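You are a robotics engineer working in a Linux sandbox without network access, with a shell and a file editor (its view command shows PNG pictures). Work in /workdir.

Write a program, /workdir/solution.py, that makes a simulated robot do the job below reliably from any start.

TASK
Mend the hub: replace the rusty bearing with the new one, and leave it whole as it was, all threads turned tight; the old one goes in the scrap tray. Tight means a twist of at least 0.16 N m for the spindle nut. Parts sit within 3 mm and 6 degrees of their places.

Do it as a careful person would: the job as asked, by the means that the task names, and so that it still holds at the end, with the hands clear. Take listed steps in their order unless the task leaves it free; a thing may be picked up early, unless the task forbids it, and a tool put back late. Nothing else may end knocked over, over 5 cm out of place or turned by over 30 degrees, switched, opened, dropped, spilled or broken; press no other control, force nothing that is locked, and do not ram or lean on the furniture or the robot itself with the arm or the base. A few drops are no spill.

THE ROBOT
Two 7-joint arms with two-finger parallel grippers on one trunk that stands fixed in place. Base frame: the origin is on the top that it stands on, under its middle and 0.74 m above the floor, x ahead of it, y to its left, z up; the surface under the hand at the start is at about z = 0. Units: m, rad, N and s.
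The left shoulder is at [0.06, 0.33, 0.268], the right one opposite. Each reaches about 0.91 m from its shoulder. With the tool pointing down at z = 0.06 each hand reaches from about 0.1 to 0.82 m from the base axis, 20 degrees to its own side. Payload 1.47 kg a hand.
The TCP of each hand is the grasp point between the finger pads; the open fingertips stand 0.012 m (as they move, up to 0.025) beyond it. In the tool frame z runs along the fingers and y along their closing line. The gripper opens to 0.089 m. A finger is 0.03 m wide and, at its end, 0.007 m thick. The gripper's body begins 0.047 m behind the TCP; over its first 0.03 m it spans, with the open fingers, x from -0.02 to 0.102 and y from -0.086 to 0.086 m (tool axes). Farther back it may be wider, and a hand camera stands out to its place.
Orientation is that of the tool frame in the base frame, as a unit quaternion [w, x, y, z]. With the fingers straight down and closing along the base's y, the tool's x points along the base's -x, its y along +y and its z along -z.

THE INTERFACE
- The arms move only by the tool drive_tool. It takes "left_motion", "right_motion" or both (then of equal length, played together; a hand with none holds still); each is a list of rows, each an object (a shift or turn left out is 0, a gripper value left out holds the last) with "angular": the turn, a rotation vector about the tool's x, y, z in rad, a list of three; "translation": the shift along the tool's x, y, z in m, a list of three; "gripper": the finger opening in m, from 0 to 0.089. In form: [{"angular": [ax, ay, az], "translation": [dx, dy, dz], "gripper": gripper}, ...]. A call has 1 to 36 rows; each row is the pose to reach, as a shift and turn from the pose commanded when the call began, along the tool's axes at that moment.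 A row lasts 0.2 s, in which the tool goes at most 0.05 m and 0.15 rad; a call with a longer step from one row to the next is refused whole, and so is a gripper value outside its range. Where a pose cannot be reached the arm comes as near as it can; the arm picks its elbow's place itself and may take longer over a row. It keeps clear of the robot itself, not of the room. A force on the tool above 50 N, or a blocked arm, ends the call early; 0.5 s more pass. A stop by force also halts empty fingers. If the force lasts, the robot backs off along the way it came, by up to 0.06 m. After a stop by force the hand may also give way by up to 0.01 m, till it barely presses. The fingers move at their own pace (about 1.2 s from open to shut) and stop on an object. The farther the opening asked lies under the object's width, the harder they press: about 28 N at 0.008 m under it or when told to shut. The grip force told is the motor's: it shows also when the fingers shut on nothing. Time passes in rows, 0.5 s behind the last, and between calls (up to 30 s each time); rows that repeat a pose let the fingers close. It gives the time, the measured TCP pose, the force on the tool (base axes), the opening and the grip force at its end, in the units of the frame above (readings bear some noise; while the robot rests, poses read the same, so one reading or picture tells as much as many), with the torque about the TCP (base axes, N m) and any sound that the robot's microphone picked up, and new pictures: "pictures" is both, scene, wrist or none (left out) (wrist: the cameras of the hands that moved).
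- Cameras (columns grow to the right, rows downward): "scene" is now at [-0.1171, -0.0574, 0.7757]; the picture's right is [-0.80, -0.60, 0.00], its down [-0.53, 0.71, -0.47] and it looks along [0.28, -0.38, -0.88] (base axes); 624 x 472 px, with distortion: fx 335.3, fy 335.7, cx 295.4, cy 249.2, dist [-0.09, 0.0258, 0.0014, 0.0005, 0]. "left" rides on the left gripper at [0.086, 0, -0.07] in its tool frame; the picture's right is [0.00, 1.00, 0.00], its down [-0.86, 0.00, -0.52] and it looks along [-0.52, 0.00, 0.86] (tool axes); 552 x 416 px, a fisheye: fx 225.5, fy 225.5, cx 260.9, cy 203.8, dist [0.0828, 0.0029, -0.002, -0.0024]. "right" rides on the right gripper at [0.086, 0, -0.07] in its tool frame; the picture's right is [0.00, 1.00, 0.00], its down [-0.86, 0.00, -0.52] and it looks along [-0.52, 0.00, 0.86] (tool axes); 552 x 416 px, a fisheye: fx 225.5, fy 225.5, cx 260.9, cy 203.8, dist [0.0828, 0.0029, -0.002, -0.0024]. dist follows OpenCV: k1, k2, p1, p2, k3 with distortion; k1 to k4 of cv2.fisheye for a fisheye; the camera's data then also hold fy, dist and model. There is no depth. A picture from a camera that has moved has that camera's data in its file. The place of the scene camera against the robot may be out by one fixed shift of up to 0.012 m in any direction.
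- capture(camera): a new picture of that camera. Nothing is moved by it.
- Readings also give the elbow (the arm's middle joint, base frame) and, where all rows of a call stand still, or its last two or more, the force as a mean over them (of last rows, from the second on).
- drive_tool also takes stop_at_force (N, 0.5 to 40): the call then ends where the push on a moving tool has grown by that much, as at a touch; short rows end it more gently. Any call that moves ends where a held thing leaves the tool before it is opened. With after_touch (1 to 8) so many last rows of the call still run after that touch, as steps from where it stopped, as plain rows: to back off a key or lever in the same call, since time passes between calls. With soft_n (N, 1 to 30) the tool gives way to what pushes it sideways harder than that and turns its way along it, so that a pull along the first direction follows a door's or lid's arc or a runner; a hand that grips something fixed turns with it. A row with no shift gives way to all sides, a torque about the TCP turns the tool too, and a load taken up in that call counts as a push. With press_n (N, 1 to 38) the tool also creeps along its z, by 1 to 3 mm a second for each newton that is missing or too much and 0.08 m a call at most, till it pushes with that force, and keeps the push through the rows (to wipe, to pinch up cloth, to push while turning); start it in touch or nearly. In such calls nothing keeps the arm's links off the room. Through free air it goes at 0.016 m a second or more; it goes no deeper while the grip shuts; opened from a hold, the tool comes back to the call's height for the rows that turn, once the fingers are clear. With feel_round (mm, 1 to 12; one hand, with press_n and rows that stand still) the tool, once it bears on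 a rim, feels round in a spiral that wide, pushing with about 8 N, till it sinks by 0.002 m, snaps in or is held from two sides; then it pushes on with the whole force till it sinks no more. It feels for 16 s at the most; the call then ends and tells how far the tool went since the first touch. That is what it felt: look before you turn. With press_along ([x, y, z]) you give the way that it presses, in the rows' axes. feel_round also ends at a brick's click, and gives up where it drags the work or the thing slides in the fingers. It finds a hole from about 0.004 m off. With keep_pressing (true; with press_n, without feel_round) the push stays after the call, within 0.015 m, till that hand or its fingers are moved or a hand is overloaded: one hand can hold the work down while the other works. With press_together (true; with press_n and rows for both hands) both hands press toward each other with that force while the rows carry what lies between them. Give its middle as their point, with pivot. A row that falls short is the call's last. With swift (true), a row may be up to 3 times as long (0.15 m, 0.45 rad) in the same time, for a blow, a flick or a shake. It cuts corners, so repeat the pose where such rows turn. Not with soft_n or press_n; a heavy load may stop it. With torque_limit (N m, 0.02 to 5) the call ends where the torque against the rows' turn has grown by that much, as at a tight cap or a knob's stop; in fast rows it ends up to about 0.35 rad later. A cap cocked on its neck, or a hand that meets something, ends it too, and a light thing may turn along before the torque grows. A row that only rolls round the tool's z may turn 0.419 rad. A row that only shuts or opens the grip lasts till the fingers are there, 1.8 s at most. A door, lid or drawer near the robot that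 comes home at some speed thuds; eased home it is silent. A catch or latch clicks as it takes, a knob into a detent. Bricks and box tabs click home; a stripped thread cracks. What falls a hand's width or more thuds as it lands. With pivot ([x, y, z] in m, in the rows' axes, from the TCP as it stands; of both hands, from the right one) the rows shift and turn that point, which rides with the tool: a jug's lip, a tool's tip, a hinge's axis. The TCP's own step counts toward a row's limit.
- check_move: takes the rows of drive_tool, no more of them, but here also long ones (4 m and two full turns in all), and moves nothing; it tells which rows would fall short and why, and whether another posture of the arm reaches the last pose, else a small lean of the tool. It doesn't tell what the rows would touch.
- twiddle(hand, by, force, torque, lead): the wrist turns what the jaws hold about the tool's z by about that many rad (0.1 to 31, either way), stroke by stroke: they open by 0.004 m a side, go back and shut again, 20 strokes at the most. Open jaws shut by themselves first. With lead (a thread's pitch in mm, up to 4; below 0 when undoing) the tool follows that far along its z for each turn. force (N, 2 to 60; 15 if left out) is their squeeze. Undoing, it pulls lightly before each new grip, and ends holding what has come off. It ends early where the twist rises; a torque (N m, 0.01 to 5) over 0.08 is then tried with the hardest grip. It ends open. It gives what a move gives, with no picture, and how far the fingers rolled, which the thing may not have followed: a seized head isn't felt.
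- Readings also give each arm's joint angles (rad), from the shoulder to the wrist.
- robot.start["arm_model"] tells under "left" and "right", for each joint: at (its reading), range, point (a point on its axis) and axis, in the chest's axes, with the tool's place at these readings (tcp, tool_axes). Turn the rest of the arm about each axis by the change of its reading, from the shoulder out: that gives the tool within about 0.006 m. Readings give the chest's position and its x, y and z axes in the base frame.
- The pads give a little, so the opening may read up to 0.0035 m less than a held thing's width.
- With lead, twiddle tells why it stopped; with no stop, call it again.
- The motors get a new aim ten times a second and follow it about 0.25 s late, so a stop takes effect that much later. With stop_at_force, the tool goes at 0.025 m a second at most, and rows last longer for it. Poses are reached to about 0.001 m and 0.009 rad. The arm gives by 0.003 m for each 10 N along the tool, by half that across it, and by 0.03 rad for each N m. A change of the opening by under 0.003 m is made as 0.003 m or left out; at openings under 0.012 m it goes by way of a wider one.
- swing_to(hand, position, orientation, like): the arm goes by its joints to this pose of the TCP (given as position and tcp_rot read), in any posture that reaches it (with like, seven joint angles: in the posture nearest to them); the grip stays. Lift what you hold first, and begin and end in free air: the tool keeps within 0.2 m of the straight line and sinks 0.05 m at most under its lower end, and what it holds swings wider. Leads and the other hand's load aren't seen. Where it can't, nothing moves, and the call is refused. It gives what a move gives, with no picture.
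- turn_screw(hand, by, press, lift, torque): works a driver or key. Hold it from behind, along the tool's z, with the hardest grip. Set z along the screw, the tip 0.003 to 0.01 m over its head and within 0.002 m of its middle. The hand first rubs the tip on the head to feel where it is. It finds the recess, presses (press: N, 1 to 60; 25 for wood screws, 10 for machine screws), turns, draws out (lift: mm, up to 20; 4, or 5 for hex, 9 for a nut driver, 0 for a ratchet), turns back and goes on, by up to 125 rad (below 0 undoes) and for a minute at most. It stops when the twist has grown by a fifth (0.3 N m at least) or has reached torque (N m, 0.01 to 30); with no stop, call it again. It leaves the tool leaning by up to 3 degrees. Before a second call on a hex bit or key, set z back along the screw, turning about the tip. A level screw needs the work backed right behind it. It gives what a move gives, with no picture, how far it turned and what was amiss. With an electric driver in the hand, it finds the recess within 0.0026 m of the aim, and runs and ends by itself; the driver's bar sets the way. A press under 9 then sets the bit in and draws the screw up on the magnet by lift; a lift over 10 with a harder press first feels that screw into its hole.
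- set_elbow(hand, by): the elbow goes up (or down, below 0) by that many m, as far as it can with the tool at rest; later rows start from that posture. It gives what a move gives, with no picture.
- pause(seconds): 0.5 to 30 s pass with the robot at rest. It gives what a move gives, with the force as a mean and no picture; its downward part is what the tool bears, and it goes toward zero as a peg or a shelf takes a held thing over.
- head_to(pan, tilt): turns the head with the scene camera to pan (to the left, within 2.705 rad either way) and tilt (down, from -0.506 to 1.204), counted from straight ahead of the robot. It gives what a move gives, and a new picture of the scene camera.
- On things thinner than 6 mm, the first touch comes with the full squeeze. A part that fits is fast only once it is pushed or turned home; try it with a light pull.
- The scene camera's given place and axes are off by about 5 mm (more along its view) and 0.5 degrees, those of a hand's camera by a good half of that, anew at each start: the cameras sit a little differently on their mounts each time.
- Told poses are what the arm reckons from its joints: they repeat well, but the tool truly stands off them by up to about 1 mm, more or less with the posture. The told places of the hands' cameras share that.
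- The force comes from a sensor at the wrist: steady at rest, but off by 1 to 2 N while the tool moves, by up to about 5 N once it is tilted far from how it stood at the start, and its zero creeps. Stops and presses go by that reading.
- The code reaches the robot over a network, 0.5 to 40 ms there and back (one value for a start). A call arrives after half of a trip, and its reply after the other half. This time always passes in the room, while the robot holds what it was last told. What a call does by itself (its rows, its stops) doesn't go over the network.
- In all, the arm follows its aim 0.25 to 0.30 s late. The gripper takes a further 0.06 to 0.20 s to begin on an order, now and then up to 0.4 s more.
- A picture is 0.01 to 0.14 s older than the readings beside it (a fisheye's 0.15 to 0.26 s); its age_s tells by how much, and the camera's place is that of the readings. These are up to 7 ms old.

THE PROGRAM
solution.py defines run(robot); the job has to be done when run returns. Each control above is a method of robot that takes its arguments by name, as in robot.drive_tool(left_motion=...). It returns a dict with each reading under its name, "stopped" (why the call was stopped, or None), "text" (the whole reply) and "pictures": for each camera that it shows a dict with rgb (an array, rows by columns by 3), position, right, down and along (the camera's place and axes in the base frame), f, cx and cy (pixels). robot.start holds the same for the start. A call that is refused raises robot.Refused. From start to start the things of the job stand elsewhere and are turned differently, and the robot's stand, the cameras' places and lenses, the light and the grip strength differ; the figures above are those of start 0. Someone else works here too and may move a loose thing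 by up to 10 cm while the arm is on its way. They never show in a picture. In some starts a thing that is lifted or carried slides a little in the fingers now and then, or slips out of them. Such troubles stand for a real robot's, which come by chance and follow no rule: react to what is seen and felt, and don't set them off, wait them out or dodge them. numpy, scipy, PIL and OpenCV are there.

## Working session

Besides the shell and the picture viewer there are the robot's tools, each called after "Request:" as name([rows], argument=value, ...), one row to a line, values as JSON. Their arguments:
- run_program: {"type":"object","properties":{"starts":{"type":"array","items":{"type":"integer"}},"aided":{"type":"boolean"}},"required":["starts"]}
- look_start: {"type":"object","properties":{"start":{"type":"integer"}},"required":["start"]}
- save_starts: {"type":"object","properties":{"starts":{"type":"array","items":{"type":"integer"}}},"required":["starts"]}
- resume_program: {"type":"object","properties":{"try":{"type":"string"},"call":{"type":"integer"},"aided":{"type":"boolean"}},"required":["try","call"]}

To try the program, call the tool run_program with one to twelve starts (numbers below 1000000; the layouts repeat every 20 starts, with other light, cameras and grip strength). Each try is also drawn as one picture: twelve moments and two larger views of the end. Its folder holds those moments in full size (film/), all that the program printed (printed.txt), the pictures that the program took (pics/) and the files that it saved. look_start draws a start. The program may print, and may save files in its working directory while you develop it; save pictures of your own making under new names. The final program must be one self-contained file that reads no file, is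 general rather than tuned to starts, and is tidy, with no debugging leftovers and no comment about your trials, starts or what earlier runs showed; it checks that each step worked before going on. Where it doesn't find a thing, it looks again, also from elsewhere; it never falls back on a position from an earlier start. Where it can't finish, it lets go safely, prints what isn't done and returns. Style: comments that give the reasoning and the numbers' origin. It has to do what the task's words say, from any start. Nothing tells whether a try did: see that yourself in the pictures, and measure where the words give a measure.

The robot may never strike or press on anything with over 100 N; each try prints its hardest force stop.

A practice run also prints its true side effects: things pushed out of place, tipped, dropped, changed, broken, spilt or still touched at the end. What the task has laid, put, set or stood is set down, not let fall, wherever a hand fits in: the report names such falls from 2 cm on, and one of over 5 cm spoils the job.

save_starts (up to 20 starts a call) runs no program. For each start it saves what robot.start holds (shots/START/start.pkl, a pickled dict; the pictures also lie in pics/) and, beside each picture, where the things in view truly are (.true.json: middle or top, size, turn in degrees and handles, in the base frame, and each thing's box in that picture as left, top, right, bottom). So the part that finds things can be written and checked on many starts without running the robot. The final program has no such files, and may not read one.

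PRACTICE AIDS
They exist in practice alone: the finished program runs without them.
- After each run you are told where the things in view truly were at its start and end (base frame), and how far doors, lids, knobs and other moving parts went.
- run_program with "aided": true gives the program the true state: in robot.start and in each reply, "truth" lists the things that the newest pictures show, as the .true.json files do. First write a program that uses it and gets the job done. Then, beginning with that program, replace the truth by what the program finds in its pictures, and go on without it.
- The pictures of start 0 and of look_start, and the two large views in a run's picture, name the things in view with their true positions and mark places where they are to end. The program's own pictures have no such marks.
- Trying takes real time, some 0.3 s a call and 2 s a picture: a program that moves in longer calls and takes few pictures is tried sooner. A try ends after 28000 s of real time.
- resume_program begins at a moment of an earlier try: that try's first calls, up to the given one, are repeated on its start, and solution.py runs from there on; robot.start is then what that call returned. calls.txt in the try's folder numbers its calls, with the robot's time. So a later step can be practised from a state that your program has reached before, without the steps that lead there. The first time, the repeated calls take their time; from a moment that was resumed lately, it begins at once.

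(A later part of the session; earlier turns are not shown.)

```bash
cd /workdir && cat src/c_vision.py src/c_vision_shapes.py src/d_eyes.py
```

```text
# ---------------------------------------------------------------------------------------------
# Pictures
# ---------------------------------------------------------------------------------------------

GREEN, YELLOW, RED, BLUE = range(4)


def ramp(value, zero, one):
    return np.clip((value - zero) / (one - zero), 0, 1)


class Camera:
    """A camera as told, and its 'mount': the shift and turn by which it truly stands off that, in its own axes."""

    def __init__(self, picture, mount):
        self.told = np.array(picture['position'])
        self.axes = Rotation.from_matrix(np.array([picture[k] for k in ('right', 'down', 'along')]).T).as_matrix()
        self.focal = np.array([picture['f'], picture.get('fy', picture['f'])])
        self.centre = np.array([picture['cx'], picture['cy']])
        self.dist, self.fisheye = np.array(picture['dist']), picture.get('model') == 'fisheye'
        self.mount, self.position = mount, self.told + self.axes @ mount[:3]

    def pixels(self, points, mount=None):
        """Where points show, and whether the lens takes them in."""
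        mount = self.mount if mount is None else mount
        x, y, z = np.moveaxis(((points - self.told) @ self.axes - mount[:3]) @ rotation(mount[3:]), -1, 0)
        k, off = self.dist, np.hypot(x, y) + 1e-9
        angle = np.arctan2(off, z)
        if self.fisheye:
            scale = angle * np.polyval([*k[::-1], 1], angle ** 2) / off
            u, v = x * scale, y * scale
        else:
            a, b = x / np.maximum(z, 1e-3), y / np.maximum(z, 1e-3)
            square = np.minimum(a * a + b * b, 4)
            scale = np.polyval([k[4], k[1], k[0], 1], square)
            u = a * scale + 2 * k[2] * a * b + k[3] * (square + 2 * a * a)
            v = b * scale + 2 * k[3] * a * b + k[2] * (square + 2 * b * b)
        return np.stack([u, v], -1) * self.focal + self.centre, angle < (1.05 if self.fisheye else 0.95)


def values_at(image, uv):
    """An image's values at any array of pixel places; zero outside."""
    count, rows = uv.size // 2, uv.reshape(-1, 2).astype(np.float32)
    rows = np.r_[rows, np.zeros((1024 - count % 1024, 2), np.float32)].reshape(-1, 1024, 2)     # remap wants short rows
    values = cv2.remap(image, rows, None, cv2.INTER_LINEAR)
    return values.reshape(-1, *image.shape[2:])[:count].reshape(uv.shape[:-1] + image.shape[2:])


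class View:
    """A picture, its camera, and the robot as it stood: as spheres and, for a hand's camera, that hand."""

    def __init__(self, picture, robot_spheres, mount=np.zeros(6), hand=None):
        self.rgb = np.asarray(picture['rgb'], np.float32)
        self.camera, self.hand = Camera(picture, mount), hand
        self.clear = self.unhidden(robot_spheres)
        self.hues = self.classify()
        # Products of the colour gradients, relative to the brightness around: their strength in any direction follows.
        smooth = cv2.GaussianBlur(self.rgb, (0, 0), 0.7)
        level = cv2.GaussianBlur(self.rgb.mean(2), (0, 0), 4)[..., None] + 25
        du, dv = (cv2.Scharr(smooth, -1, *order) / (32 * level) for order in ((1, 0), (0, 1)))
        self.tensor = np.dstack([(du * du).mean(2), 2 * (du * dv).mean(2), (dv * dv).mean(2)])

    def unhidden(self, spheres):
        """An image that is 1 where the robot does not hide the room."""
        height, width = self.rgb.shape[:2]
        grid = np.stack(np.meshgrid(np.arange(1.5, width, 4), np.arange(1.5, height, 4)), -1)
        camera = self.camera
        matrix = np.r_[np.c_[np.diag(camera.focal), camera.centre], [[0, 0, 1]]]
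        undistort = cv2.fisheye.undistortPoints if camera.fisheye else cv2.undistortPoints
        rays = np.c_[undistort(grid.reshape(-1, 1, 2), matrix, camera.dist)[:, 0], np.ones(grid.size // 2)]
        rays = (rays / norm(rays)[:, None]) @ camera.axes.T
        toward, radii = spheres[:, :3] - camera.position, spheres[:, 3]
        apart = norm(toward) > radii + 0.025    # all but the camera's own housing
        reach = np.sqrt(norm(toward[apart]) ** 2 - radii[apart] ** 2)
        clear = (rays @ toward[apart].T < reach).all(1).reshape(grid.shape[:2])
        clear = cv2.erode(clear.astype(np.float32), np.ones((3, 3)))
        return cv2.resize(clear, (width, height))

    def classify(self):
        """How much each pixel looks like the green bench, yellow, red, and blue, each from 0 to 1.
        Logs of colour ratios are free of shadows. The bench itself shows the camera's colour cast."""
        red, green, blue = np.moveaxis(np.log(cv2.GaussianBlur(self.rgb, (0, 0), 0.8) + 4), -1, 0)
        # White, wood and the usual casts lie along 'warm'; the bench lies 0.23 off that line.
        greenness = 0.85 * (green - red) + 0.5 * (green - blue)
        warm = 0.5 * (red - green) + 0.85 * (green - blue)
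        top = (greenness > 0.13) & (np.abs(warm - 0.07) < 0.3) & (self.clear > 0.99) & (green > 3.2)
        greenness -= np.median(greenness[top]) if top.sum() > 2000 else 0.23
        warm -= np.median(warm[top]) if top.sum() > 2000 else 0.07
        return np.dstack([ramp(greenness, -0.15, -0.09) * ramp(np.abs(warm), 0.2, 0.12),
                          ramp(warm, 0.3, 0.6) * ramp(greenness, -0.15, 0.0),
                          ramp(greenness, -0.35, -0.55),
                          ramp(warm, -0.25, -0.45)]).astype(np.float32)

    def sample(self, image, points):
        """An image's values where points show, and whether they do."""
        uv, inside = self.camera.pixels(points)
        return values_at(image, uv), inside & (values_at(self.clear, uv) > 0.99)

    def edge(self, uv, normals):
        """The contrast across lines with these normals, and that along them."""
        uu, uv_, vv = np.moveaxis(values_at(self.tensor, uv), -1, 0)
        across = uu * normals[..., 0] ** 2 + uv_ * normals[..., 0] * normals[..., 1] + vv * normals[..., 1] ** 2
        return np.sqrt(np.maximum(across, 0)), np.sqrt(np.maximum(uu + vv - across, 0))

    def shows(self, points):
        """Whether points are in the picture and not behind the robot. The camera's own fingers are taken as slabs."""
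        uv, inside = self.camera.pixels(points)
        inside &= (uv > 3).all(-1) & (uv < np.array(self.rgb.shape[1::-1]) - 4).all(-1)
        if self.hand is None:
            return inside & (values_at(self.clear, uv) > 0.99)
        tcp, axes, opening = self.hand
        x, y, z = np.moveaxis((np.linspace(self.camera.position, points, 40)[:-1] - tcp) @ axes, -1, 0)
        outward, back = np.abs(y) - opening / 2, tip_reach(opening) - z
        return inside & ~((np.abs(x) < 0.018) & (back > -0.002) & (outward > 0) & (outward < 0.012 + 0.5 * back)).any(0)


class TopView:
    """Several pictures merged into maps of level planes, in which things are looked for by templates."""

    def __init__(self, views, low, high, cell=0.005):
        self.views, self.cell, self.maps = views, cell, {}
        self.xy = np.stack(np.meshgrid(*(np.arange(a, b, cell) for a, b in zip(low, high)), indexing='ij'), -1)

    def level(self, z):
        """The mean hues at a height over the pictures that show each place, and whether any does."""
        if z not in self.maps:
            points = np.dstack([self.xy, np.full(self.xy.shape[:2], z)])
            hues, shown = zip(*(view.sample(view.hues, points) for view in self.views))
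            count = np.sum(shown, 0)
            total = np.sum([h * s[..., None] for h, s in zip(hues, shown)], 0)
            self.maps[z] = total / np.maximum(count, 1)[..., None], count > 0
        return self.maps[z]

    def response(self, template, turn=0.0):
        """A template is a list of (hue, weight, points). Places that no picture shows speak against it."""
        total = np.zeros(self.xy.shape[:2], np.float32)
        for hue, weight, points in template:
            for z in np.unique(points[:, 2]):
                hues, shown = self.level(z)
                cells = np.rint(turned(points[points[:, 2] == z, :2], turn) / self.cell).astype(int)
                pad, (rows, columns) = np.abs(cells).max(), total.shape
                image = np.pad(np.where(shown, hues[..., hue], 0.35 if hue == GREEN else 0), pad).astype(np.float32)
                for i, j in cells + pad:
                    total += weight / len(points) * image[i:i + rows, j:j + columns]
        return total

    def find(self, template, turns, allowed):
        """The best place and turn for a template, and its score. allowed(xy, turn) rules places out."""
        best = -np.inf, None
        for turn in turns:
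            score = np.where(allowed(self.xy, turn), self.response(template, turn), -9)
            cell = np.unravel_index(score.argmax(), score.shape)
            if score[cell] > best[0]:
                best = score[cell], np.r_[self.xy[cell], turn]
        return best[1], best[0]


def square(half, z, count=5):
    side = np.c_[np.full(count, half), np.linspace(-half, half, count + 1)[1:]]
    return np.concatenate([np.c_[turned(side, k * np.pi / 2), np.full(count, z)] for k in range(4)])


def sheet_points(along, share):
    """Points in the plane of the leaflet's sheet, by their place along it and share of its height."""
    along, share = (a.ravel() for a in np.meshgrid(along, share))
    return np.c_[share * LEAFLET_LEAN, along, np.maximum(share, 0) * LEAFLET_TOP]


# Each thing hides the bench within its outline and leaves it to be seen just outside.
LEAFLET_TEMPLATE = (
    (GREEN, -0.6, sheet_points(np.linspace(-0.2, 0.2, 11), [0.04])),
    (GREEN, 0.6, sheet_points(np.linspace(-0.2, 0.2, 11), [-0.08])),
    (GREEN, -0.8, sheet_points([-0.2, 0, 0.2], [0.04, 0.3, 0.6, 0.95])),
    (GREEN, 0.5, sheet_points([-0.222, 0.222], [0.04, 0.3, 0.6])),
)
TRAY_TEMPLATE = ((YELLOW, 1.0, np.r_[square(0.058, 0.025), square(0.03, 0.025, 2)]), (YELLOW, -0.7, square(0.076, 0.025)))
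PLATE_CORNERS = np.array([(*turned(np.array(xy), k * np.pi / 2), 0.010)
                          for k in range(4) for xy in ((0.055, 0.055), (0.055, 0.04), (0.04, 0.055))])
HUB_TEMPLATE = ((GREEN, -1.0, np.r_[ring(0.056, 0.03, 16), ring(0.02, 0.10, 6)]), (GREEN, 0.8, square(0.082, 0.02, 4)),
                (RED, 1.5, PLATE_CORNERS), (RED, -1.0, ring(0.056, 0.04, 16)), (YELLOW, -1.0, ring(0.04, 0.03, 8)))


def bench_outline(views):
    """The bench top as four outward normals and the distances of its edges along them."""
    top = TopView(views, (-1.0, -1.2), (1.4, 1.2))
    green = cv2.morphologyEx((top.level(0.0)[0][..., GREEN] > 0.6).astype(np.uint8), cv2.MORPH_OPEN, np.ones((5, 5)))
    # The arms cut the bench into pieces in the pictures; specks of green elsewhere are smaller.
    _, labels, stats, _ = cv2.connectedComponentsWithStats(green)
    xy = top.xy[(green > 0) & (stats[:, cv2.CC_STAT_AREA] > 150)[labels]]
    if len(xy) < 4000:
        raise Trouble('the bench is not to be seen')
    normals = unit(np.radians(cv2.minAreaRect(xy.astype(np.float32))[2]) + np.arange(4) * np.pi / 2)
    return normals, (xy @ normals.T).max(0)


# ---------------------------------------------------------------------------------------------
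# Fitting the outlines of turned parts to a picture
# ---------------------------------------------------------------------------------------------

# Half cross-sections as (radius, height) in mm, up the outside and down the bore. Each corner shows as a circle.
BEARING_SECTION = ((26.5, 0), (26.5, 3.5), (19, 20), (16.2, 20), (16.2, 0))
SECTIONS = {
    CAP: ((28, 0), (28, 53), (26, 56), (0, 56), (0, 53), (25.5, 53), (25.5, 0)),
    RETAINER: ((21.5, 0), (21.5, 13), (12, 13), (12, 11), (19, 11), (19, 0)),
    NUT: ((16, 0), (16, 14), (11.5, 14), (11.5, 0)),
    WASHER: ((23, 0), (23, 5), (12.8, 5), (12.8, 0)),
    OUTER: ((17, 0), (21.5, 14), (21.5, 22), (12.8, 22), (12.8, 0)),
    BODY: ((28, 0), (28, 13), (64, 13), (64, 19), (28, 19), (28, 54), (25, 54), (25, 66), (22, 66), (22, 0)),
    SPACER: ((19, 0), (19, 29), (13, 29), (13, 0)),
    RUSTY: BEARING_SECTION,
    NEW: BEARING_SECTION,
}
SPINDLE_SECTION = ((16, 24), (16, 44), (12.5, 44), (12.5, 95), (11, 97), (11, 110), (9.5, 112.5), (0, 112.5), (0, 24))
STUD_CIRCLE, STUD_RADIUS, STUD_TOP = 0.050, 0.0055, 0.044
FAINT = 0.03        # the contrast per pixel at which an edge counts half; the cameras' grain gives a third of it
SPACING = 0.002     # of the points along an outline: two or three pixels


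def circle(radius, z):
    """Points and tangents."""
    points = ring(radius, z, int(2 * np.pi * radius / SPACING))
    return points, np.cross(UP, points) / radius


def segment(start, end):
    count = max(1, int(norm(end - start) / SPACING))
    return start + (np.arange(count)[:, None] + 0.5) / count * (end - start), np.tile((end - start) / norm(end - start), (count, 1))


class Shape:
    """One part with its foot at the origin, or the spindle with parts fitted on it."""

    def __init__(self, parts, spindle=False):
        self.sections = {p: np.array(SECTIONS[p]) / 1000 + (0, p.seat * spindle) for p in parts}
        if spindle:
            self.sections[None] = np.array(SPINDLE_SECTION) / 1000
        # A map of the solid in cells of 0.25 mm, with a margin; thinned so that it does not hide its own edges.
        solid = np.zeros((600, 600), np.uint8)
        for section in self.sections.values():
            for side in 1, -1:
                cv2.fillPoly(solid, [np.rint(section * (4000 * side, 4000) + (300, 20)).astype(np.int32)], 1)
        self.solid = cv2.erode(solid, np.ones((5, 5)))[:, 300:] > 0

    def curves(self, part, eye, spin):
        section = self.sections[part]
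        for (r, z), (next_r, next_z) in zip(section, np.roll(section, -1, 0)):
            if part is NUT and r > 0.015:
                corners = turned(ring(r / np.cos(np.pi / 6), z, 6)[:, :2], spin)
                yield from (segment(np.r_[a, z], np.r_[b, z]) for a, b in zip(corners, np.roll(corners, 1, 0)))
                continue
            if r > 0.005:
                yield circle(r, z)
            # An outer wall also shows where the line of sight grazes it.
            if next_z > z + 0.004 and abs(cosine := (r + (next_r - r) * (eye[2] - z) / (next_z - z)) / (norm(eye[:2]) + 1e-9)) < 1:
                for way in unit(bearing_of(eye) + np.arccos(cosine) * np.array([1, -1])):
                    yield segment(np.r_[r * way, z], np.r_[next_r * way, next_z])
        if part is BODY and spin is not None:
            points, tangents = circle(STUD_RADIUS, section[0, 1] + STUD_TOP)
            yield from ((points + [*xy, 0], tangents) for xy in STUD_CIRCLE * unit(spin + np.pi / 4 + np.arange(4) * np.pi / 2))

    def outline(self, eye, spins, only=None):
        """The points and tangents of the edges that are seen from an eye."""
        curves = [c for part in only or self.sections for c in self.curves(part, eye, spins.get(part, 0.0 if part is NUT else None))]
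        points, tangents = (np.concatenate(column) for column in zip(*curves))
        rays = points + np.multiply.outer(np.arange(0.001, 0.11, 0.0015), (eye - points) / norm(eye - points)[:, None])
        r, z = np.minimum(norm(rays[..., :2]) * 4000, 299), np.clip(rays[..., 2] * 4000 + 20, 0, 599)
        seen = ~self.solid[np.rint(z).astype(int), np.rint(r).astype(int)].any(0)
        return points[seen], tangents[seen]


class Fit:
    """A shape's outline laid over a picture, with its foot and axes at some place."""

    def __init__(self, view, shape, foot, axes=np.eye(3), spins=None, only=None):
        self.view, self.shape, self.spins, self.only = view, shape, spins or {}, only
        self.place(np.array(foot, float), axes)

    def place(self, foot, axes):
        self.foot, self.axes, camera = foot, axes, self.view.camera
        points, tangents = (v @ axes.T for v in self.shape.outline((camera.position - foot) @ axes, self.spins, self.only))
        shown = self.view.shows(foot + points)
        self.points, self.shown = points[shown], shown.mean() if len(shown) else 0.0
        along = camera.pixels(foot + self.points + 1e-4 * tangents[shown])[0] - camera.pixels(foot + self.points)[0]
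        self.normals = turned(along / (norm(along)[:, None] + 1e-9), np.pi / 2)

    def scores(self, shifts):
        """How well the outline lies on edges of the picture, from 0 to 1, after each of some shifts."""
        across, along = self.view.edge(self.view.camera.pixels(self.foot + shifts[:, None] + self.points)[0], self.normals)
        return (np.maximum(across - along, 0) / (across + FAINT)).sum(-1) / max(len(self.points), 40)

    @property
    def score(self):
        return self.scores(np.zeros((1, 3)))[0]

    def search(self, shifts):
        self.place(self.foot + shifts[self.scores(shifts).argmax()], self.axes)
        return self

    def sighting(self, reach=2.0):
        """Where the picture's edges are next to the outline's points, as a Sighting."""
        steps = np.linspace(-reach, reach, int(8 * reach) + 1)
        uv = self.view.camera.pixels(self.foot + self.points)[0]
        across, along = self.view.edge(uv + steps[:, None, None] * self.normals, self.normals)
        peak, each = (across * np.exp(-0.5 * (steps[:, None] / reach) ** 2)).argmax(0), np.arange(len(uv))
        # The peak's middle is the mean of the steps next to it, weighted by how far they stand out.
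        height = np.maximum(across - 0.75 * across[peak, each], 0) * (np.abs(steps[:, None] - steps[peak]) < 1.1)
        offsets = steps @ height / (height.sum(0) + 1e-9)
        weights = np.maximum(across - along, 0)[peak, each] / (across[peak, each] + FAINT) * (np.abs(steps[peak]) < reach - 0.1)
        return Sighting(self.view.camera, self.points, uv + offsets[:, None] * self.normals, self.normals, weights)

    def refine(self, modes):
        """Move the outline onto the edges. Each mode is a likely shift and turn, as six numbers."""
        modes, foot, axes, amounts = np.array(modes, float), self.foot, self.axes, np.zeros(len(modes))
        for reach in 2.5, 2.0, 1.5:
            seen, before = self.sighting(reach), amounts @ modes

            def misses(amounts):
                change = amounts @ modes
                return seen.misses(foot + change[:3], rotation(change[3:]) @ rotation(-before[3:]))
            amounts = settle(misses, amounts, seen.weights)
            change = amounts @ modes
            self.place(foot + change[:3], rotation(change[3:]) @ axes)
        return self


@dataclass(frozen=True)
class Sighting:
    camera: Camera
    points: np.ndarray      # of an outline, from the shape's foot
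    uv: np.ndarray          # where their edges were found
    normals: np.ndarray
    weights: np.ndarray

    def misses(self, foot, turn=np.eye(3), mount=None):
        return ((self.camera.pixels(foot + self.points @ turn.T, mount)[0] - self.uv) * self.normals).sum(-1)


def settle(misses, amounts, weights):
    """Least squares for misses in pixels, with stray edges played down, and amounts likely to be about one.
    Neighbouring points err alike, so each counts as uncertain by two pixels."""
    for scatter in 1.5, 0.8, 0.5, 0.5:
        now = misses(amounts)
        slopes = np.stack([misses(amounts + 0.01 * step) - now for step in np.eye(len(amounts))], 1) / 0.01
        weighted = slopes.T * weights / (1 + (now / scatter) ** 2) / 2.0 ** 2
        amounts = amounts - np.linalg.solve(weighted @ slopes + np.eye(len(amounts)), weighted @ now + amounts)
    return amounts


def disc(radius, step):
    """Level shifts that fill a disc."""
    span = np.arange(-int(radius / step), int(radius / step) + 1) * step
    shifts = np.stack(np.meshgrid(span, span, [0.0]), -1).reshape(-1, 3)
    return shifts[norm(shifts) <= radius]


# ---------------------------------------------------------------------------------------------
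# Finding things
# ---------------------------------------------------------------------------------------------

HUB_LOOK = 0.17     # of the TCP for a look at the hub: the fingertips stay 2 cm above the cap


class Eyes:
    def __init__(self, robot, arms, bench):
        self.robot, self.arms, self.bench = robot, arms, bench
        self.mounts = {arm.name: np.zeros(6) for arm in arms}

    def view(self, picture, *mount_and_hand):
        return View(picture, np.concatenate([TRUNK] + [arm.body() for arm in self.arms]), *mount_and_hand)

    def look(self, arm):
        picture = self.robot.capture(camera=arm.name)['pictures'][arm.name]
        return self.view(picture, self.mounts[arm.name], (arm.tcp, arm.axes, arm.width))

    def sweep(self):
        return [self.view(self.robot.head_to(pan=pan, tilt=1.15)['pictures']['scene']) for pan in (-1.5, -0.75, 0, 0.75, 1.5)]

    def survey(self):
        bench = self.bench
        views = self.sweep()
        bench.normals, bench.edges = bench_outline(views)
        views += [self.view(picture) for picture in self.robot.start['pictures'].values()]
        corners = bench.normals * bench.edges[:, None]
        corners += np.roll(corners, 1, 0)
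        top = TopView(views, corners.min(0) - 0.05, corners.max(0) + 0.05)

        def stands(xy, turn):
            prop, *ends = turned(np.array([(LEAFLET_DEPTH / 2, 0), (0, LEAFLET_HALF), (0, -LEAFLET_HALF)]), turn)
            return np.minimum.reduce([bench.inside(xy + prop) - 0.06] + [bench.inside(xy + end) + 0.01 for end in ends]) > 0
        bench.leaflet, _ = top.find(LEAFLET_TEMPLATE, np.radians(np.arange(0, 360, 4)), stands)
        # The bench stands against a wall, which is behind the leaflet.
        bench.fence = bench.edges + np.where(bench.normals @ unit(bench.leaflet[2]) > 0.5, 0.0, 0.2)
        quarter = np.radians(np.arange(0, 90, 5))
        bench.tray, _ = top.find(TRAY_TEMPLATE, quarter, lambda xy, _: bench.inside(xy) > 0.04)
        hub, _ = top.find(HUB_TEMPLATE, quarter, lambda xy, _: bench.inside(xy) > 0.04)
        bench.hub, bench.plate = hub[:2], hub[2]
        tops = [TopView([view], corners.min(0), corners.max(0), 0.003) for view in views]
        template = ((GREEN, -1.0, ring(0.0195, 0.016, 16)), (GREEN, 1.0, ring(0.036, 0.01, 16)))
        score = np.where(bench.floor_gap(tops[0].xy) > 0, np.max([top.response(template) for top in tops], 0), -9)
        bench.loose[NEW] = tops[0].xy[np.unravel_index(score.argmax(), score.shape)]

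    def locate_hub(self, arm, home):
        bench = self.bench
        for turn in (0.0, 1.5, -1.5, 0.0):
            poses = np.array([[*bench.hub, HUB_LOOK, home + turn * share, 0] for share in (1, 0.75, 0.5, 0.25)])
            roomy = arm.rate(poses, 0.0) > 0.002
            if roomy.any():
                arm.travel(poses[[roomy.argmax()]], opening=0.089)
                self.fit_hub(arm, self.look(arm))

    def locate(self, arm, part):
        self.fit_part(arm, part, self.look(arm))

    def locate_tray(self, arm):
        self.fit_tray(arm, self.look(arm))

    def check_top(self, arm, part):
        self.fit_top(arm, part, self.look(arm))

    def check_grip(self, arm):
        self.fit_grip(arm, self.look(arm))
```

```bash
cd /workdir && cat src/e_job.py
```

```text
# ---------------------------------------------------------------------------------------------
# The job
# ---------------------------------------------------------------------------------------------

LOOK_HEIGHT = 0.085     # of the fingertips for a look at a loose part: above the tallest one
HOVER = 0.008           # of a part's foot above the spindle's end
FORCE_LIMIT = 40.0      # push fits take up to 35 N; the robot stops at 50 N
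TWIST = 0.26            # the 0.16 N m asked for, and enough more to cover the sensor's noise and creep
# The jaws' opening and the most force for pressing a part home with the fingertips. At 18 mm the fingers'
# links stand straight, so the push does not spread them; above 34 N they slide off the hub body's rim.
PRESSES = {BODY: (0.043, 30.0), OUTER: (0.028, FORCE_LIMIT), RETAINER: (0.018, FORCE_LIMIT), CAP: (0.0, FORCE_LIMIT)}
# Where to try a part next when it catches on an edge of the spindle.
RETRIES = np.r_[np.zeros((2, 2)), ring(0.0013, 0, 4)[:, :2], turned(ring(0.0025, 0, 6)[:, :2], 0.4)]


class Job:
    def __init__(self, robot):
        self.bench = Bench()
        self.arms = [Arm(robot, name, self.bench) for name in ('left', 'right')]
        self.arms[0].other, self.arms[1].other = self.arms[::-1]
        self.eyes = Eyes(robot, self.arms, self.bench)
        self.worker = self.active = None    # the arm that works on the hub, and the one now in use
        self.home = self.sweep = None       # the worker's heading over the hub, and its stroke on the nut
        self.studs = None                   # a heading between the wheel studs as they stood at first
        self.kept = {}                      # part: the spot kept free for it
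        self.lanes = np.zeros((0, 4))       # spheres kept free for a leaning hand
        self.scrapped = False

    # ----- choosing arms, grips and places -----

    def use(self, arm):
        if arm is not self.active:
            arm.other.rest()
            self.active = arm
        return arm

    def choose_worker(self):
        """The arm with the most room at the hub, and the middle and length of its strokes on the nut."""
        bench, choices = self.bench, []
        for arm in self.arms:
            arm.choose_rests(np.array([bench.hub, bench.tray[:2], *bench.loose.values()]))
        for arm in self.arms:
            away = bench.hub - arm.chain.base
            body = self.room_at_hub(arm, grip_on(BODY), BODY.headings(bench.plate)).max()
            nut = self.room_at_hub(arm, grip_on(NUT), HEADINGS)
            for flats in 2, 1:
                # To either side, in steps of 15 degrees: half a stroke, and up to 30 degrees to meet the flats.
                span = 2 * flats + 2
                for heading, room in zip(HEADINGS, np.min([np.roll(nut, k) for k in range(-span, span + 1)], 0)):
                    # Of equal ones: long strokes, the last joint and the reach near their middles.
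                    strain = abs(wrap(heading - bearing_of(away))) + 5 * abs(norm(away) - 0.47) - 5 * flats
                    choices.append((min(room, body) - 0.001 * strain, min(room, body), arm, heading, flats * np.pi / 3))
        _, room, self.worker, self.home, self.sweep = max(choices, key=lambda choice: (choice[1] >= 0, choice[0]))
        if room < 0:
            raise Trouble('neither arm has room to work on the hub')

    def room_at_hub(self, arm, grip, headings):
        poses = grip.pose(self.bench.hub, grip.part.seat, headings)
        return arm.rate(poses, self.clearing(grip.part), opening=grip.opening, skip=('hub',))

    @staticmethod
    def clearing(part):
        """How far a part must rise from its seat to be clear of the hub."""
        return (RETAINER.seat + RETAINER.height if part is CAP else SPINDLE_TOP) + HOVER - part.seat

    def room_on_bench(self, arm, grip, xy, headings=HEADINGS):
        """The room to take or leave a part at places xy, for each heading."""
        xy = np.asarray(xy)[..., None, :]
        poses = grip.pose(xy, self.drop(grip), np.broadcast_to(headings, xy.shape[:-2] + headings.shape))
        return arm.rate(poses, LOOK_HEIGHT - grip.part.tips, opening=grip.opening, skip=(grip.part,))

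    @staticmethod
    def drop(grip):
        """How high a held part's foot still is when the fingers meet the bench."""
        corner = np.array([0.015 * np.sign(grip.lean), 0, tip_reach(grip.part.width)])
        return max(0.0, (hand_axes(0.0, grip.lean) @ (grip.foot - corner))[2])

    def choose_spot(self, part, uses):
        """A free spot near the hub at which each (arm, grip) of 'uses' has room."""
        bench = self.bench
        span = np.arange(-0.7, 0.7, 0.016)
        xy = bench.hub + np.stack(np.meshgrid(span, span), -1).reshape(-1, 2)
        for arm, _ in uses:
            xy = xy[np.abs(norm(xy - arm.chain.base) - 0.48) < 0.3]
        taken = np.r_[self.lanes[:, [0, 1, 3]], np.reshape([(*at, p.radius + 0.01) for p, at in self.kept.items() if p is not part], (-1, 3))]
        gap = np.minimum(bench.floor_gap(xy, skip=(part,)), (norm(xy[:, None] - taken[:, :2]) - taken[:, 2]).min(1, initial=1)) - part.radius
        xy, gap = xy[gap > 0.008], gap[gap > 0.008]
        # Costs are in metres of carrying. Free bench around a part is worth a longer way, and so is room
        # for the arm. Behind the trunk or the leaflet is far, whatever the distance.
        way = np.dstack([np.linspace(bench.hub, xy, 12, axis=1), np.full((len(xy), 12), 0.05)])
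        detour = 0.5 * (bench.leaflet_gap(way).min(1) < 0.02) + 1.0 * (xy[:, 0] < -0.08)
        cost = norm(xy - bench.hub) + 4 * np.maximum(0.04 - gap, 0) + detour
        best, best_cost = None, np.inf
        for batch in np.array_split(np.argsort(cost), 1 + len(xy) // 24):
            if not len(batch) or cost[batch[0]] > best_cost - 0.02:
                break
            room = np.full(len(batch), 0.012)
            for arm, grip in uses:
                if (room > 0).any():
                    # The second best heading counts, so that the part may end a little off the spot.
                    rooms = self.room_on_bench(arm, grip, xy[batch[room > 0]], HEADINGS[::2])
                    room[room > 0] = np.minimum(room[room > 0], np.sort(rooms, -1)[:, -2])
            total = np.where(room > 0.001, cost[batch] + 20 * (0.012 - room), np.inf)
            if total.min() < best_cost:
                best, best_cost = xy[batch[total.argmin()]], total.min()
        if best is None:
            raise Trouble(f'there is no free spot for the {part.name}')
        return best

    def ways_to_take(self, part):
        """The arms and grips that have room at a loose part, the best first."""
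        ways = []
        for arm in self.arms:
            for lean in (0.0, 0.35, NEW_GRIP.lean):
                grip = grip_on(part, lean)
                room = self.room_on_bench(arm, grip, self.bench.loose[part], part.headings(self.bench.spin.get(part))).max()
                ways.append((min(room, 0.008) - 0.002 * bool(lean) - 0.002 * (arm is not self.worker), room, arm, grip))
        return [(arm, grip) for _, room, arm, grip in sorted(ways, key=lambda way: -way[0]) if room >= 0]

    def keep_room(self):
        """Before the bench fills up, keep free what the exchange of the bearings and the hub body need."""
        bench, arm = self.bench, self.worker
        fitted, bench.fitted = bench.fitted, []
        try:
            self.keep_lane(NEW_GRIP, bench.hub, NEW.seat, self.room_at_hub(arm, NEW_GRIP, HEADINGS))
            room = self.room_on_bench(arm, NEW_GRIP, bench.loose[NEW])
            self.keep_lane(NEW_GRIP, bench.loose[NEW], 0.0, room)
            uses = [(arm.other, grip_on(RUSTY))] * (not self.tray_poses(arm, RUSTY_GRIP)[1].max() > 0)
            if room.max() < 0.002:
                uses += self.ways_to_take(NEW)[:1]
            if uses:
                spot = self.kept[NEW] = self.choose_spot(NEW, [(arm, NEW_GRIP)] + uses)
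                self.keep_lane(NEW_GRIP, spot, 0.0, self.room_on_bench(arm, NEW_GRIP, spot))
        finally:
            bench.fitted = fitted
        self.kept[BODY] = self.choose_spot(BODY, [(arm, grip_on(BODY))])

    def keep_lane(self, grip, xy, foot_z, rooms):
        pose = grip.pose(xy, foot_z, HEADINGS[(rooms + 0.1 * (np.roll(rooms, 1) + np.roll(rooms, -1)).clip(-0.01)).argmax()])
        hand = hand_spheres(grip.opening)
        hand = np.c_[hand[:, :3] @ hand_axes(pose[3], pose[4]).T + pose[:3], hand[:, 3]]
        self.lanes = np.r_[self.lanes, hand[hand[:, 2] - hand[:, 3] < BODY.height + 0.01]]

    # ----- on the bench -----

    def pick(self, arm, grip):
        """Take a loose part. It is looked for first, as someone may have moved it."""
        part, bench = grip.part, self.bench
        rise = LOOK_HEIGHT - part.tips
        self.use(arm)
        for _ in range(4):
            expected = bench.loose[part]
            poses = arm.best(grip.pose(expected, 0.0, part.headings(bench.spin.get(part))), rise, opening=grip.opening, skip=(part,))
            heading = arm.travel(lifted(poses, rise), depth=rise, opening=grip.opening, skip=(part,))[3]
            self.eyes.locate(arm, part)
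            turn = wrap(bench.spin[part] - heading, 2 * np.pi / part.fold) if part.fold else 0.0
            if norm(bench.loose[part] - expected) < 0.008 and abs(turn) < 0.15:
                break
        else:
            raise Trouble(f'the {part.name} does not stay where it is seen')
        pose = grip.pose(bench.loose[part], 0.0, heading + turn)
        arm.line(lifted(pose, part.height - part.tips + 0.006), hold=1)
        if arm.touch(pose, 0.005, step=0.004, force=3):
            arm.line(lifted(pose, rise))
            raise Trouble(f'the fingers met something beside the {part.name}')
        if part.tips < 0.002:
            # Too thin to trust the told height: feel for the bench. The tips reach farther as they close.
            if arm.touch(pose, -0.008, step=0.001, force=2):
                pose[2] = arm.tcp[2] + part.tips + (tip_reach(part.width) - tip_reach(arm.width)) * np.cos(grip.lean)
        arm.line(pose, step=0.004, hold=1)
        try:
            arm.close(grip)
            del bench.loose[part]
        finally:
            arm.line(lifted(pose, 0.02), step=0.01)

    def fetch(self, arm, grip):
        """Get a loose part into a grip, first moving it if that grip has no room where it lies."""
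        part = grip.part
        if self.room_on_bench(arm, grip, self.bench.loose[part], part.headings(self.bench.spin.get(part))).max() < 0.001:
            ways = self.ways_to_take(part)
            if not ways:
                raise Trouble(f'no hand has room at the {part.name}')
            if ways[0] != (arm, grip):
                self.pick(*ways[0])
                self.park(ways[0][0], then=(arm, grip))
        self.pick(arm, grip)

    def set_down(self, arm, pose):
        """Lower the held part from 15 mm above a pose till it stands, let go and lift the hand off."""
        grip, part = arm.grip, arm.grip.part
        arm.line(lifted(pose, 0.015), step=0.01, hold=1)
        if not arm.touch(pose, -0.012, step=0.0015):
            raise Trouble(f'the {part.name} finds nothing to stand on')
        self.bench.loose[part], self.bench.spin[part] = (arm.tcp + arm.axes @ grip.foot)[:2], pose[3]
        arm.release()
        arm.line(lifted(pose, part.height - part.tips + 0.012), step=0.02)

    def park(self, arm, then=None):
        """Set the held part down on a free spot, where the (arm, grip) 'then' can take it again."""
        grip, part = arm.grip, arm.grip.part
        uses = [(arm, grip)] + [then] * bool(then)
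        spot = self.kept.get(NEW if part is RUSTY else part)
        if (spot is None or self.bench.floor_gap(spot) < part.radius
                or min(self.room_on_bench(*use, spot).max() for use in uses) < 0.002):
            spot = self.choose_spot(NEW if part is RUSTY else part, uses)
        poses = arm.best(grip.pose(spot, self.drop(grip), HEADINGS), LOOK_HEIGHT, opening=grip.opening)
        pose = lifted(arm.travel(lifted(poses, 0.04), depth=0.04, opening=grip.opening), -0.04)
        self.eyes.look(arm)
        self.set_down(arm, pose)

    # ----- the scrap tray -----

    def tray_poses(self, arm, grip):
        """Poses that hold a part just over the tray's floor, and their room. A part held upright may also
        go in a little tilted, which shifts the wrist by up to 8 cm when the tray is too near or too far."""
        tray, poses = self.bench.tray, []
        for tilt in (0.0,) if grip.lean else (0.0, 0.16, 0.32):
            tilted = replace(grip, lean=grip.lean + tilt)
            foot_z = TRAY_FLOOR + max(self.drop(tilted), grip.part.radius * np.sin(tilt))
            for shift in (0.0, 0.018) if grip.lean else (0.0,):
                # A leaning hand has its camera low in front, so it may stand off toward that side.
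                poses.append(tilted.pose(tray[:2] + shift * unit(HEADINGS + tray[2]), foot_z, HEADINGS + tray[2]))
        poses = np.concatenate(poses)
        return poses, arm.rate(poses, 0.06, opening=grip.opening, skip=(grip.part,)) - 0.01 * (poses[:, 4] - grip.lean)

    def scrap(self):
        """Bring the rusty bearing from the spindle into the tray, by way of the bench if need be."""
        if RUSTY in self.bench.fitted:
            self.take_off(RUSTY)
        for _ in range(4):
            arm = next((arm for arm in self.arms if arm.grip), None)
            if arm is None or self.tray_poses(arm, arm.grip)[1].max() < 0:
                taker = max(self.arms, key=lambda arm: self.tray_poses(arm, grip_on(RUSTY))[1].max())
                if arm:
                    self.park(arm, then=(taker, grip_on(RUSTY)))
                self.fetch(taker, grip_on(RUSTY))
                arm = taker
            poses, room = self.tray_poses(arm, arm.grip)
            if room.max() < 0:
                raise Trouble('no hand has room in the tray')
            poses = poses[np.argsort(-room)[:3]][np.sort(-room)[:3] <= 0]
            expected = self.bench.tray
            pose = lifted(arm.travel(lifted(poses, 0.09), depth=0.09, opening=arm.grip.opening), -0.09)
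            self.eyes.locate_tray(arm)
            if norm(self.bench.tray[:2] - expected[:2]) < 0.007:
                pose[:2] += self.bench.tray[:2] - expected[:2]
                self.set_down(arm, pose)
                arm.line(lifted(pose, 0.09))
                self.eyes.locate(arm, RUSTY)
                if square_gap(self.bench.loose[RUSTY], self.bench.tray[:2], self.bench.tray[2]) < TRAY_HALF - RUSTY.radius:
                    self.scrapped = True
                    return
        raise Trouble('the rusty bearing is not in the tray')

    # ----- on the spindle -----

    def over_spindle(self, grip, rise):
        """Bring the worker's hand over the hub. Gives the heading that it has there."""
        arm, part = self.use(self.worker), grip.part
        poses = grip.pose(self.bench.hub, part.seat, [self.home] if part is NUT else part.headings(self.studs))
        poses = arm.best(poses, rise, near=self.home, opening=grip.opening, skip=('hub',))
        return arm.travel(lifted(poses, rise), depth=rise, opening=grip.opening, skip=('hub',))[3]

    def take_off(self, part):
        """Take the top part off the spindle, and hold it above."""
        arm, bench = self.worker, self.bench
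        grip = {RUSTY: RUSTY_GRIP, WASHER: WASHER_GRIP}.get(part, grip_on(part))
        rise = max(self.clearing(part), 0.04)
        heading = self.over_spindle(grip, rise)
        self.eyes.check_top(arm, part)
        if part is NUT:
            heading += wrap(bench.spin[NUT] - heading + self.sweep / 2, np.pi / 3) - self.sweep / 2
        pose = grip.pose(bench.hub, part.seat, heading)
        arm.line(lifted(pose, rise), hold=1)
        zero = arm.force
        if arm.touch(pose, 0.0, step=0.005, force=4):
            arm.line(lifted(pose, rise))
            raise Trouble(f'the fingers met something beside the {part.name}')
        arm.close(grip)
        if part is NUT:
            pose = self.unscrew(pose)
        self.draw_off(pose, zero)
        bench.fitted.remove(part)
        self.eyes.check_grip(arm)

    def draw_off(self, pose, zero):
        arm, part = self.worker, self.worker.grip.part
        weight = 6.5 if part is BODY else 1.0
        for rise, step in (0.012, 0.0015), (self.clearing(part), 0.004):
            while arm.tcp[2] < pose[2] + rise - 0.002 and arm.touch(pose, rise, step, force=weight + 4):
                start = arm.tcp[2]
                for pull in arm.strain(pose, -1, zero):
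                    if pull > FORCE_LIMIT:
                        arm.ease(pose)
                        arm.release()
                        raise Trouble(f'the {part.name} is stuck')
                    if pull < weight + 2 and arm.tcp[2] > start + 0.003:
                        break

    def stroke(self, pose, angle, **options):
        """Turn the held nut from a pose, following its thread. Gives the pose reached and whether the twist stopped it."""
        end = pose + [0, 0, PITCH * angle / (2 * np.pi), angle, 0]
        stopped = self.worker.line(end, hold=1, **options)
        if stopped:
            end = pose + (end - pose) * wrap(self.worker.pose[3] - pose[3]) / angle
        return end, stopped

    def regrip(self, pose, turn):
        """Let go of the nut, turn the hand back and grip again."""
        arm, grip = self.worker, self.worker.grip
        arm.release()
        pose = pose + [0, 0, 0, turn, 0]
        arm.line(pose, hold=1)
        arm.close(grip)
        return pose

    def unscrew(self, pose):
        """Undo the held nut till a light pull lifts it. Gives its seat's pose for the heading reached."""
        arm, seat_z = self.worker, pose[2]
        for turns in np.arange(self.sweep, 7 * 2 * np.pi, self.sweep) / (2 * np.pi):
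            pose, blocked = self.stroke(pose, self.sweep, torque_limit=1.0)
            if blocked:
                arm.release()
                raise Trouble('the nut does not turn')
            # The thread is about four turns long, so pulling is of no use before the third.
            if turns > 2.9:
                height = arm.tcp[2]
                arm.line(np.r_[pose[:2], height + 0.004, pose[3:]], hold=2)
                if arm.tcp[2] > height + 0.002:
                    return np.r_[pose[:2], seat_z, pose[3:]]
                arm.line(pose)
            pose = self.regrip(pose, -self.sweep)
        arm.release()
        raise Trouble('the nut does not come off')

    def put_on(self):
        """Fit the part that the worker holds."""
        arm, bench, part = self.worker, self.bench, self.worker.grip.part
        rise = self.clearing(part)
        heading = self.over_spindle(arm.grip, rise + 0.004)
        if part is NUT:
            heading += self.sweep / 2
        for shift in RETRIES:
            self.eyes.check_grip(arm)
            pose = arm.grip.pose(bench.hub + shift, part.seat, heading)
            arm.line(lifted(pose, rise), hold=1)
            zero = arm.force
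            if self.slide_on(pose, zero):
                break
            arm.ease(pose)
            self.draw_off(pose, zero)
        else:
            raise Trouble(f'the {part.name} does not go onto the spindle')
        if part is NUT:
            self.screw_on(np.r_[pose[:2], arm.tcp[2] - 0.001, pose[3:]], pose[2])
        arm.release()
        bench.fitted.append(part)
        arm.line(np.r_[arm.tcp[:2], pose[2] + max(rise, 0.04), arm.pose[3:]], step=0.015)

    def slide_on(self, pose, zero):
        """Lower the held part as far as it goes in the fingers. True if that is far enough."""
        arm, part, shifts = self.worker, self.worker.grip.part, 0
        # The nut comes to rest on its thread, the snap fits on their beads, the hub body on the bearing's rib.
        rest = {NUT: 0.007, RETAINER: 0.001, CAP: 0.001, BODY: 0.007}.get(part, 0.0) + 0.0025
        while arm.touch(pose, -0.005):
            above, load = arm.tcp[2] - pose[2], arm.force - zero
            if above < rest and (above < 0.0025 or norm(load[:2]) < 1.2):
                return True
            if part.seat + above < SPINDLE_TOP - 0.004 and norm(load[:2]) >= 1.2 and shifts < 5:
                # The spindle is in the bore and pushes the part toward its axis.
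                pose[:2], shifts = pose[:2] + 0.0005 * load[:2] / norm(load[:2]), shifts + 1
                continue
            if above < rest:
                return True
            if part in (NUT, RETAINER, CAP) or part.seat + above > SPINDLE_TOP - 0.002:
                return False
            if part is OUTER and part.seat + above < OUTER.seat + OUTER.height:
                return self.push_in(pose, zero)
            stalls = 0
            while stalls < 5:
                before = arm.tcp[2]
                arm.wring(pose, 5.0, 0.12 if arm.grip.lean else 0.2, spiral=0.0005 * stalls)
                if arm.tcp[2] - pose[2] < 0.0008 or (arm.tcp[2] < before - 0.001 and abs(arm.force[2] - zero[2]) < 1):
                    break
                stalls = stalls + 1 if arm.tcp[2] > before - 0.0004 else 0
            else:
                return arm.tcp[2] - pose[2] < rest
        raise Trouble(f'the {part.name} finds no seat')

    def push_in(self, pose, zero):
        """Push the outer bearing, a sliding fit, as far in as the grip bears. The fingertips do the rest."""
        arm = self.worker
        for push in arm.strain(pose, 1, zero):
            left = arm.tcp[2] - pose[2]
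            if left < 0.001 or push > 22:
                arm.ease(pose)
                return left < 0.015

    def screw_on(self, pose, seat_z):
        """Run the held nut down its thread and tighten it."""
        arm = self.worker
        zero = arm.torque[2]
        for _ in np.arange(0, 8 * 2 * np.pi, self.sweep):
            # Slow rows, as the stop comes late and the seat is stiff (1.5 N m / rad).
            end, seated = self.stroke(pose, -self.sweep, turn=0.085, torque_limit=0.12)
            pose = np.r_[end[:2], max(end[2], seat_z), end[3:]]
            if seated or arm.torque[2] - zero > 0.12:
                for _ in range(25):
                    if arm.torque[2] - zero > TWIST:
                        return
                    pose = pose - [0, 0, 0, 0.02, 0]
                    arm.line(pose, hold=2)
            back = wrap(self.home - pose[3]) + self.sweep / 2
            pose = self.regrip(pose, back - wrap(back, np.pi / 3))
        raise Trouble('the nut does not get tight')

    def press_home(self, part):
        """Press a fitted part down with the ends of the fingers."""
        arm = self.worker
        opening, limit = PRESSES[part]
        pose = np.array([*self.bench.hub, part.seat + part.height + tip_reach(opening), self.home, 0])
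        clear = max(0.012, SPINDLE_TOP + 0.006 - part.seat - part.height)
        arm.line(lifted(pose, clear + 0.015))
        arm.jaws(opening)
        arm.line(lifted(pose, clear), hold=1)
        zero, home = arm.force, False
        if arm.touch(pose, -0.004):
            for push in arm.strain(pose, 1, zero):
                snaps = part in (CAP, RETAINER)
                home = 'snap' in arm.heard if snaps else push > 21 and arm.tcp[2] - pose[2] < 0.0012
                if home or push > limit:
                    break
            arm.ease(pose)
        left = arm.tcp[2] - pose[2]
        arm.line(lifted(pose, clear + 0.015), step=0.015)
        if not home or abs(left) > 0.003:
            raise Trouble(f'the {part.name} is not home')

    # ----- the steps -----

    def prepare(self):
        self.eyes.survey()
        self.choose_worker()
        self.use(self.worker)
        self.eyes.locate_hub(self.worker, self.home)
        self.studs = self.bench.spin[BODY]
        self.keep_room()

    def strip(self, part):
        if part in self.bench.fitted:
            self.take_off(part)
        if self.worker.grip:
            self.park(self.worker)

    def refit(self, part):
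        if part not in self.bench.fitted:
            if not self.worker.grip:
                self.fetch(self.worker, NEW_GRIP if part is NEW else grip_on(part))
            self.put_on()
        if part in PRESSES:
            self.press_home(part)
        self.eyes.check_top(self.worker, part)

    def finish(self):
        self.worker.rest()

    def steps(self):
        yield 'find the hub, the new bearing and the tray', self.prepare, ()
        for part in STACK:
            yield f'take off the {part.name}', self.strip, (part,)
        yield 'put the rusty bearing in the tray', self.scrap, ()
        for part in NEW, *reversed(STACK):
            yield f'fit the {part.name}', self.refit, (part,)
        yield 'take the hands away', self.finish, ()

    def attempt(self, step, arguments):
        for tries_left in range(3, -1, -1):
            try:
                return step(*arguments)
            except Trouble as trouble:
                if not tries_left:
                    raise
                print(f'Trying again: {trouble}.')
                self.recover(trouble)

    def recover(self, trouble):
        """Get the hand out of wherever a step went wrong, and find what it lost."""
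        arm, bench = self.active, self.bench
        if arm is None:
            return
        if arm.grip and arm.grip.part in bench.fitted:
            arm.release()
        if isinstance(trouble, Dropped):
            arm.jaws(trouble.part.width + 0.012)
        at_hub = norm(arm.tcp[:2] - bench.hub) < 0.04
        arm.line(np.r_[arm.tcp[:2], max(arm.tcp[2], HUB_LOOK if at_hub else 0.11), arm.pose[3:]], step=0.01)
        if isinstance(trouble, Dropped) and trouble.part not in bench.fitted:
            self.eyes.locate(arm, trouble.part)


def run(robot):
    job = Job(robot)
    steps = list(job.steps())
    for done, (_, step, arguments) in enumerate(steps):
        try:
            job.attempt(step, arguments)
        except (Trouble, robot.Refused) as trouble:
            print(f'Giving up: {trouble}. Not done: ' + '; '.join(name for name, *_ in steps[done:]) + '.')
            return
    print('The hub is mended.')
```

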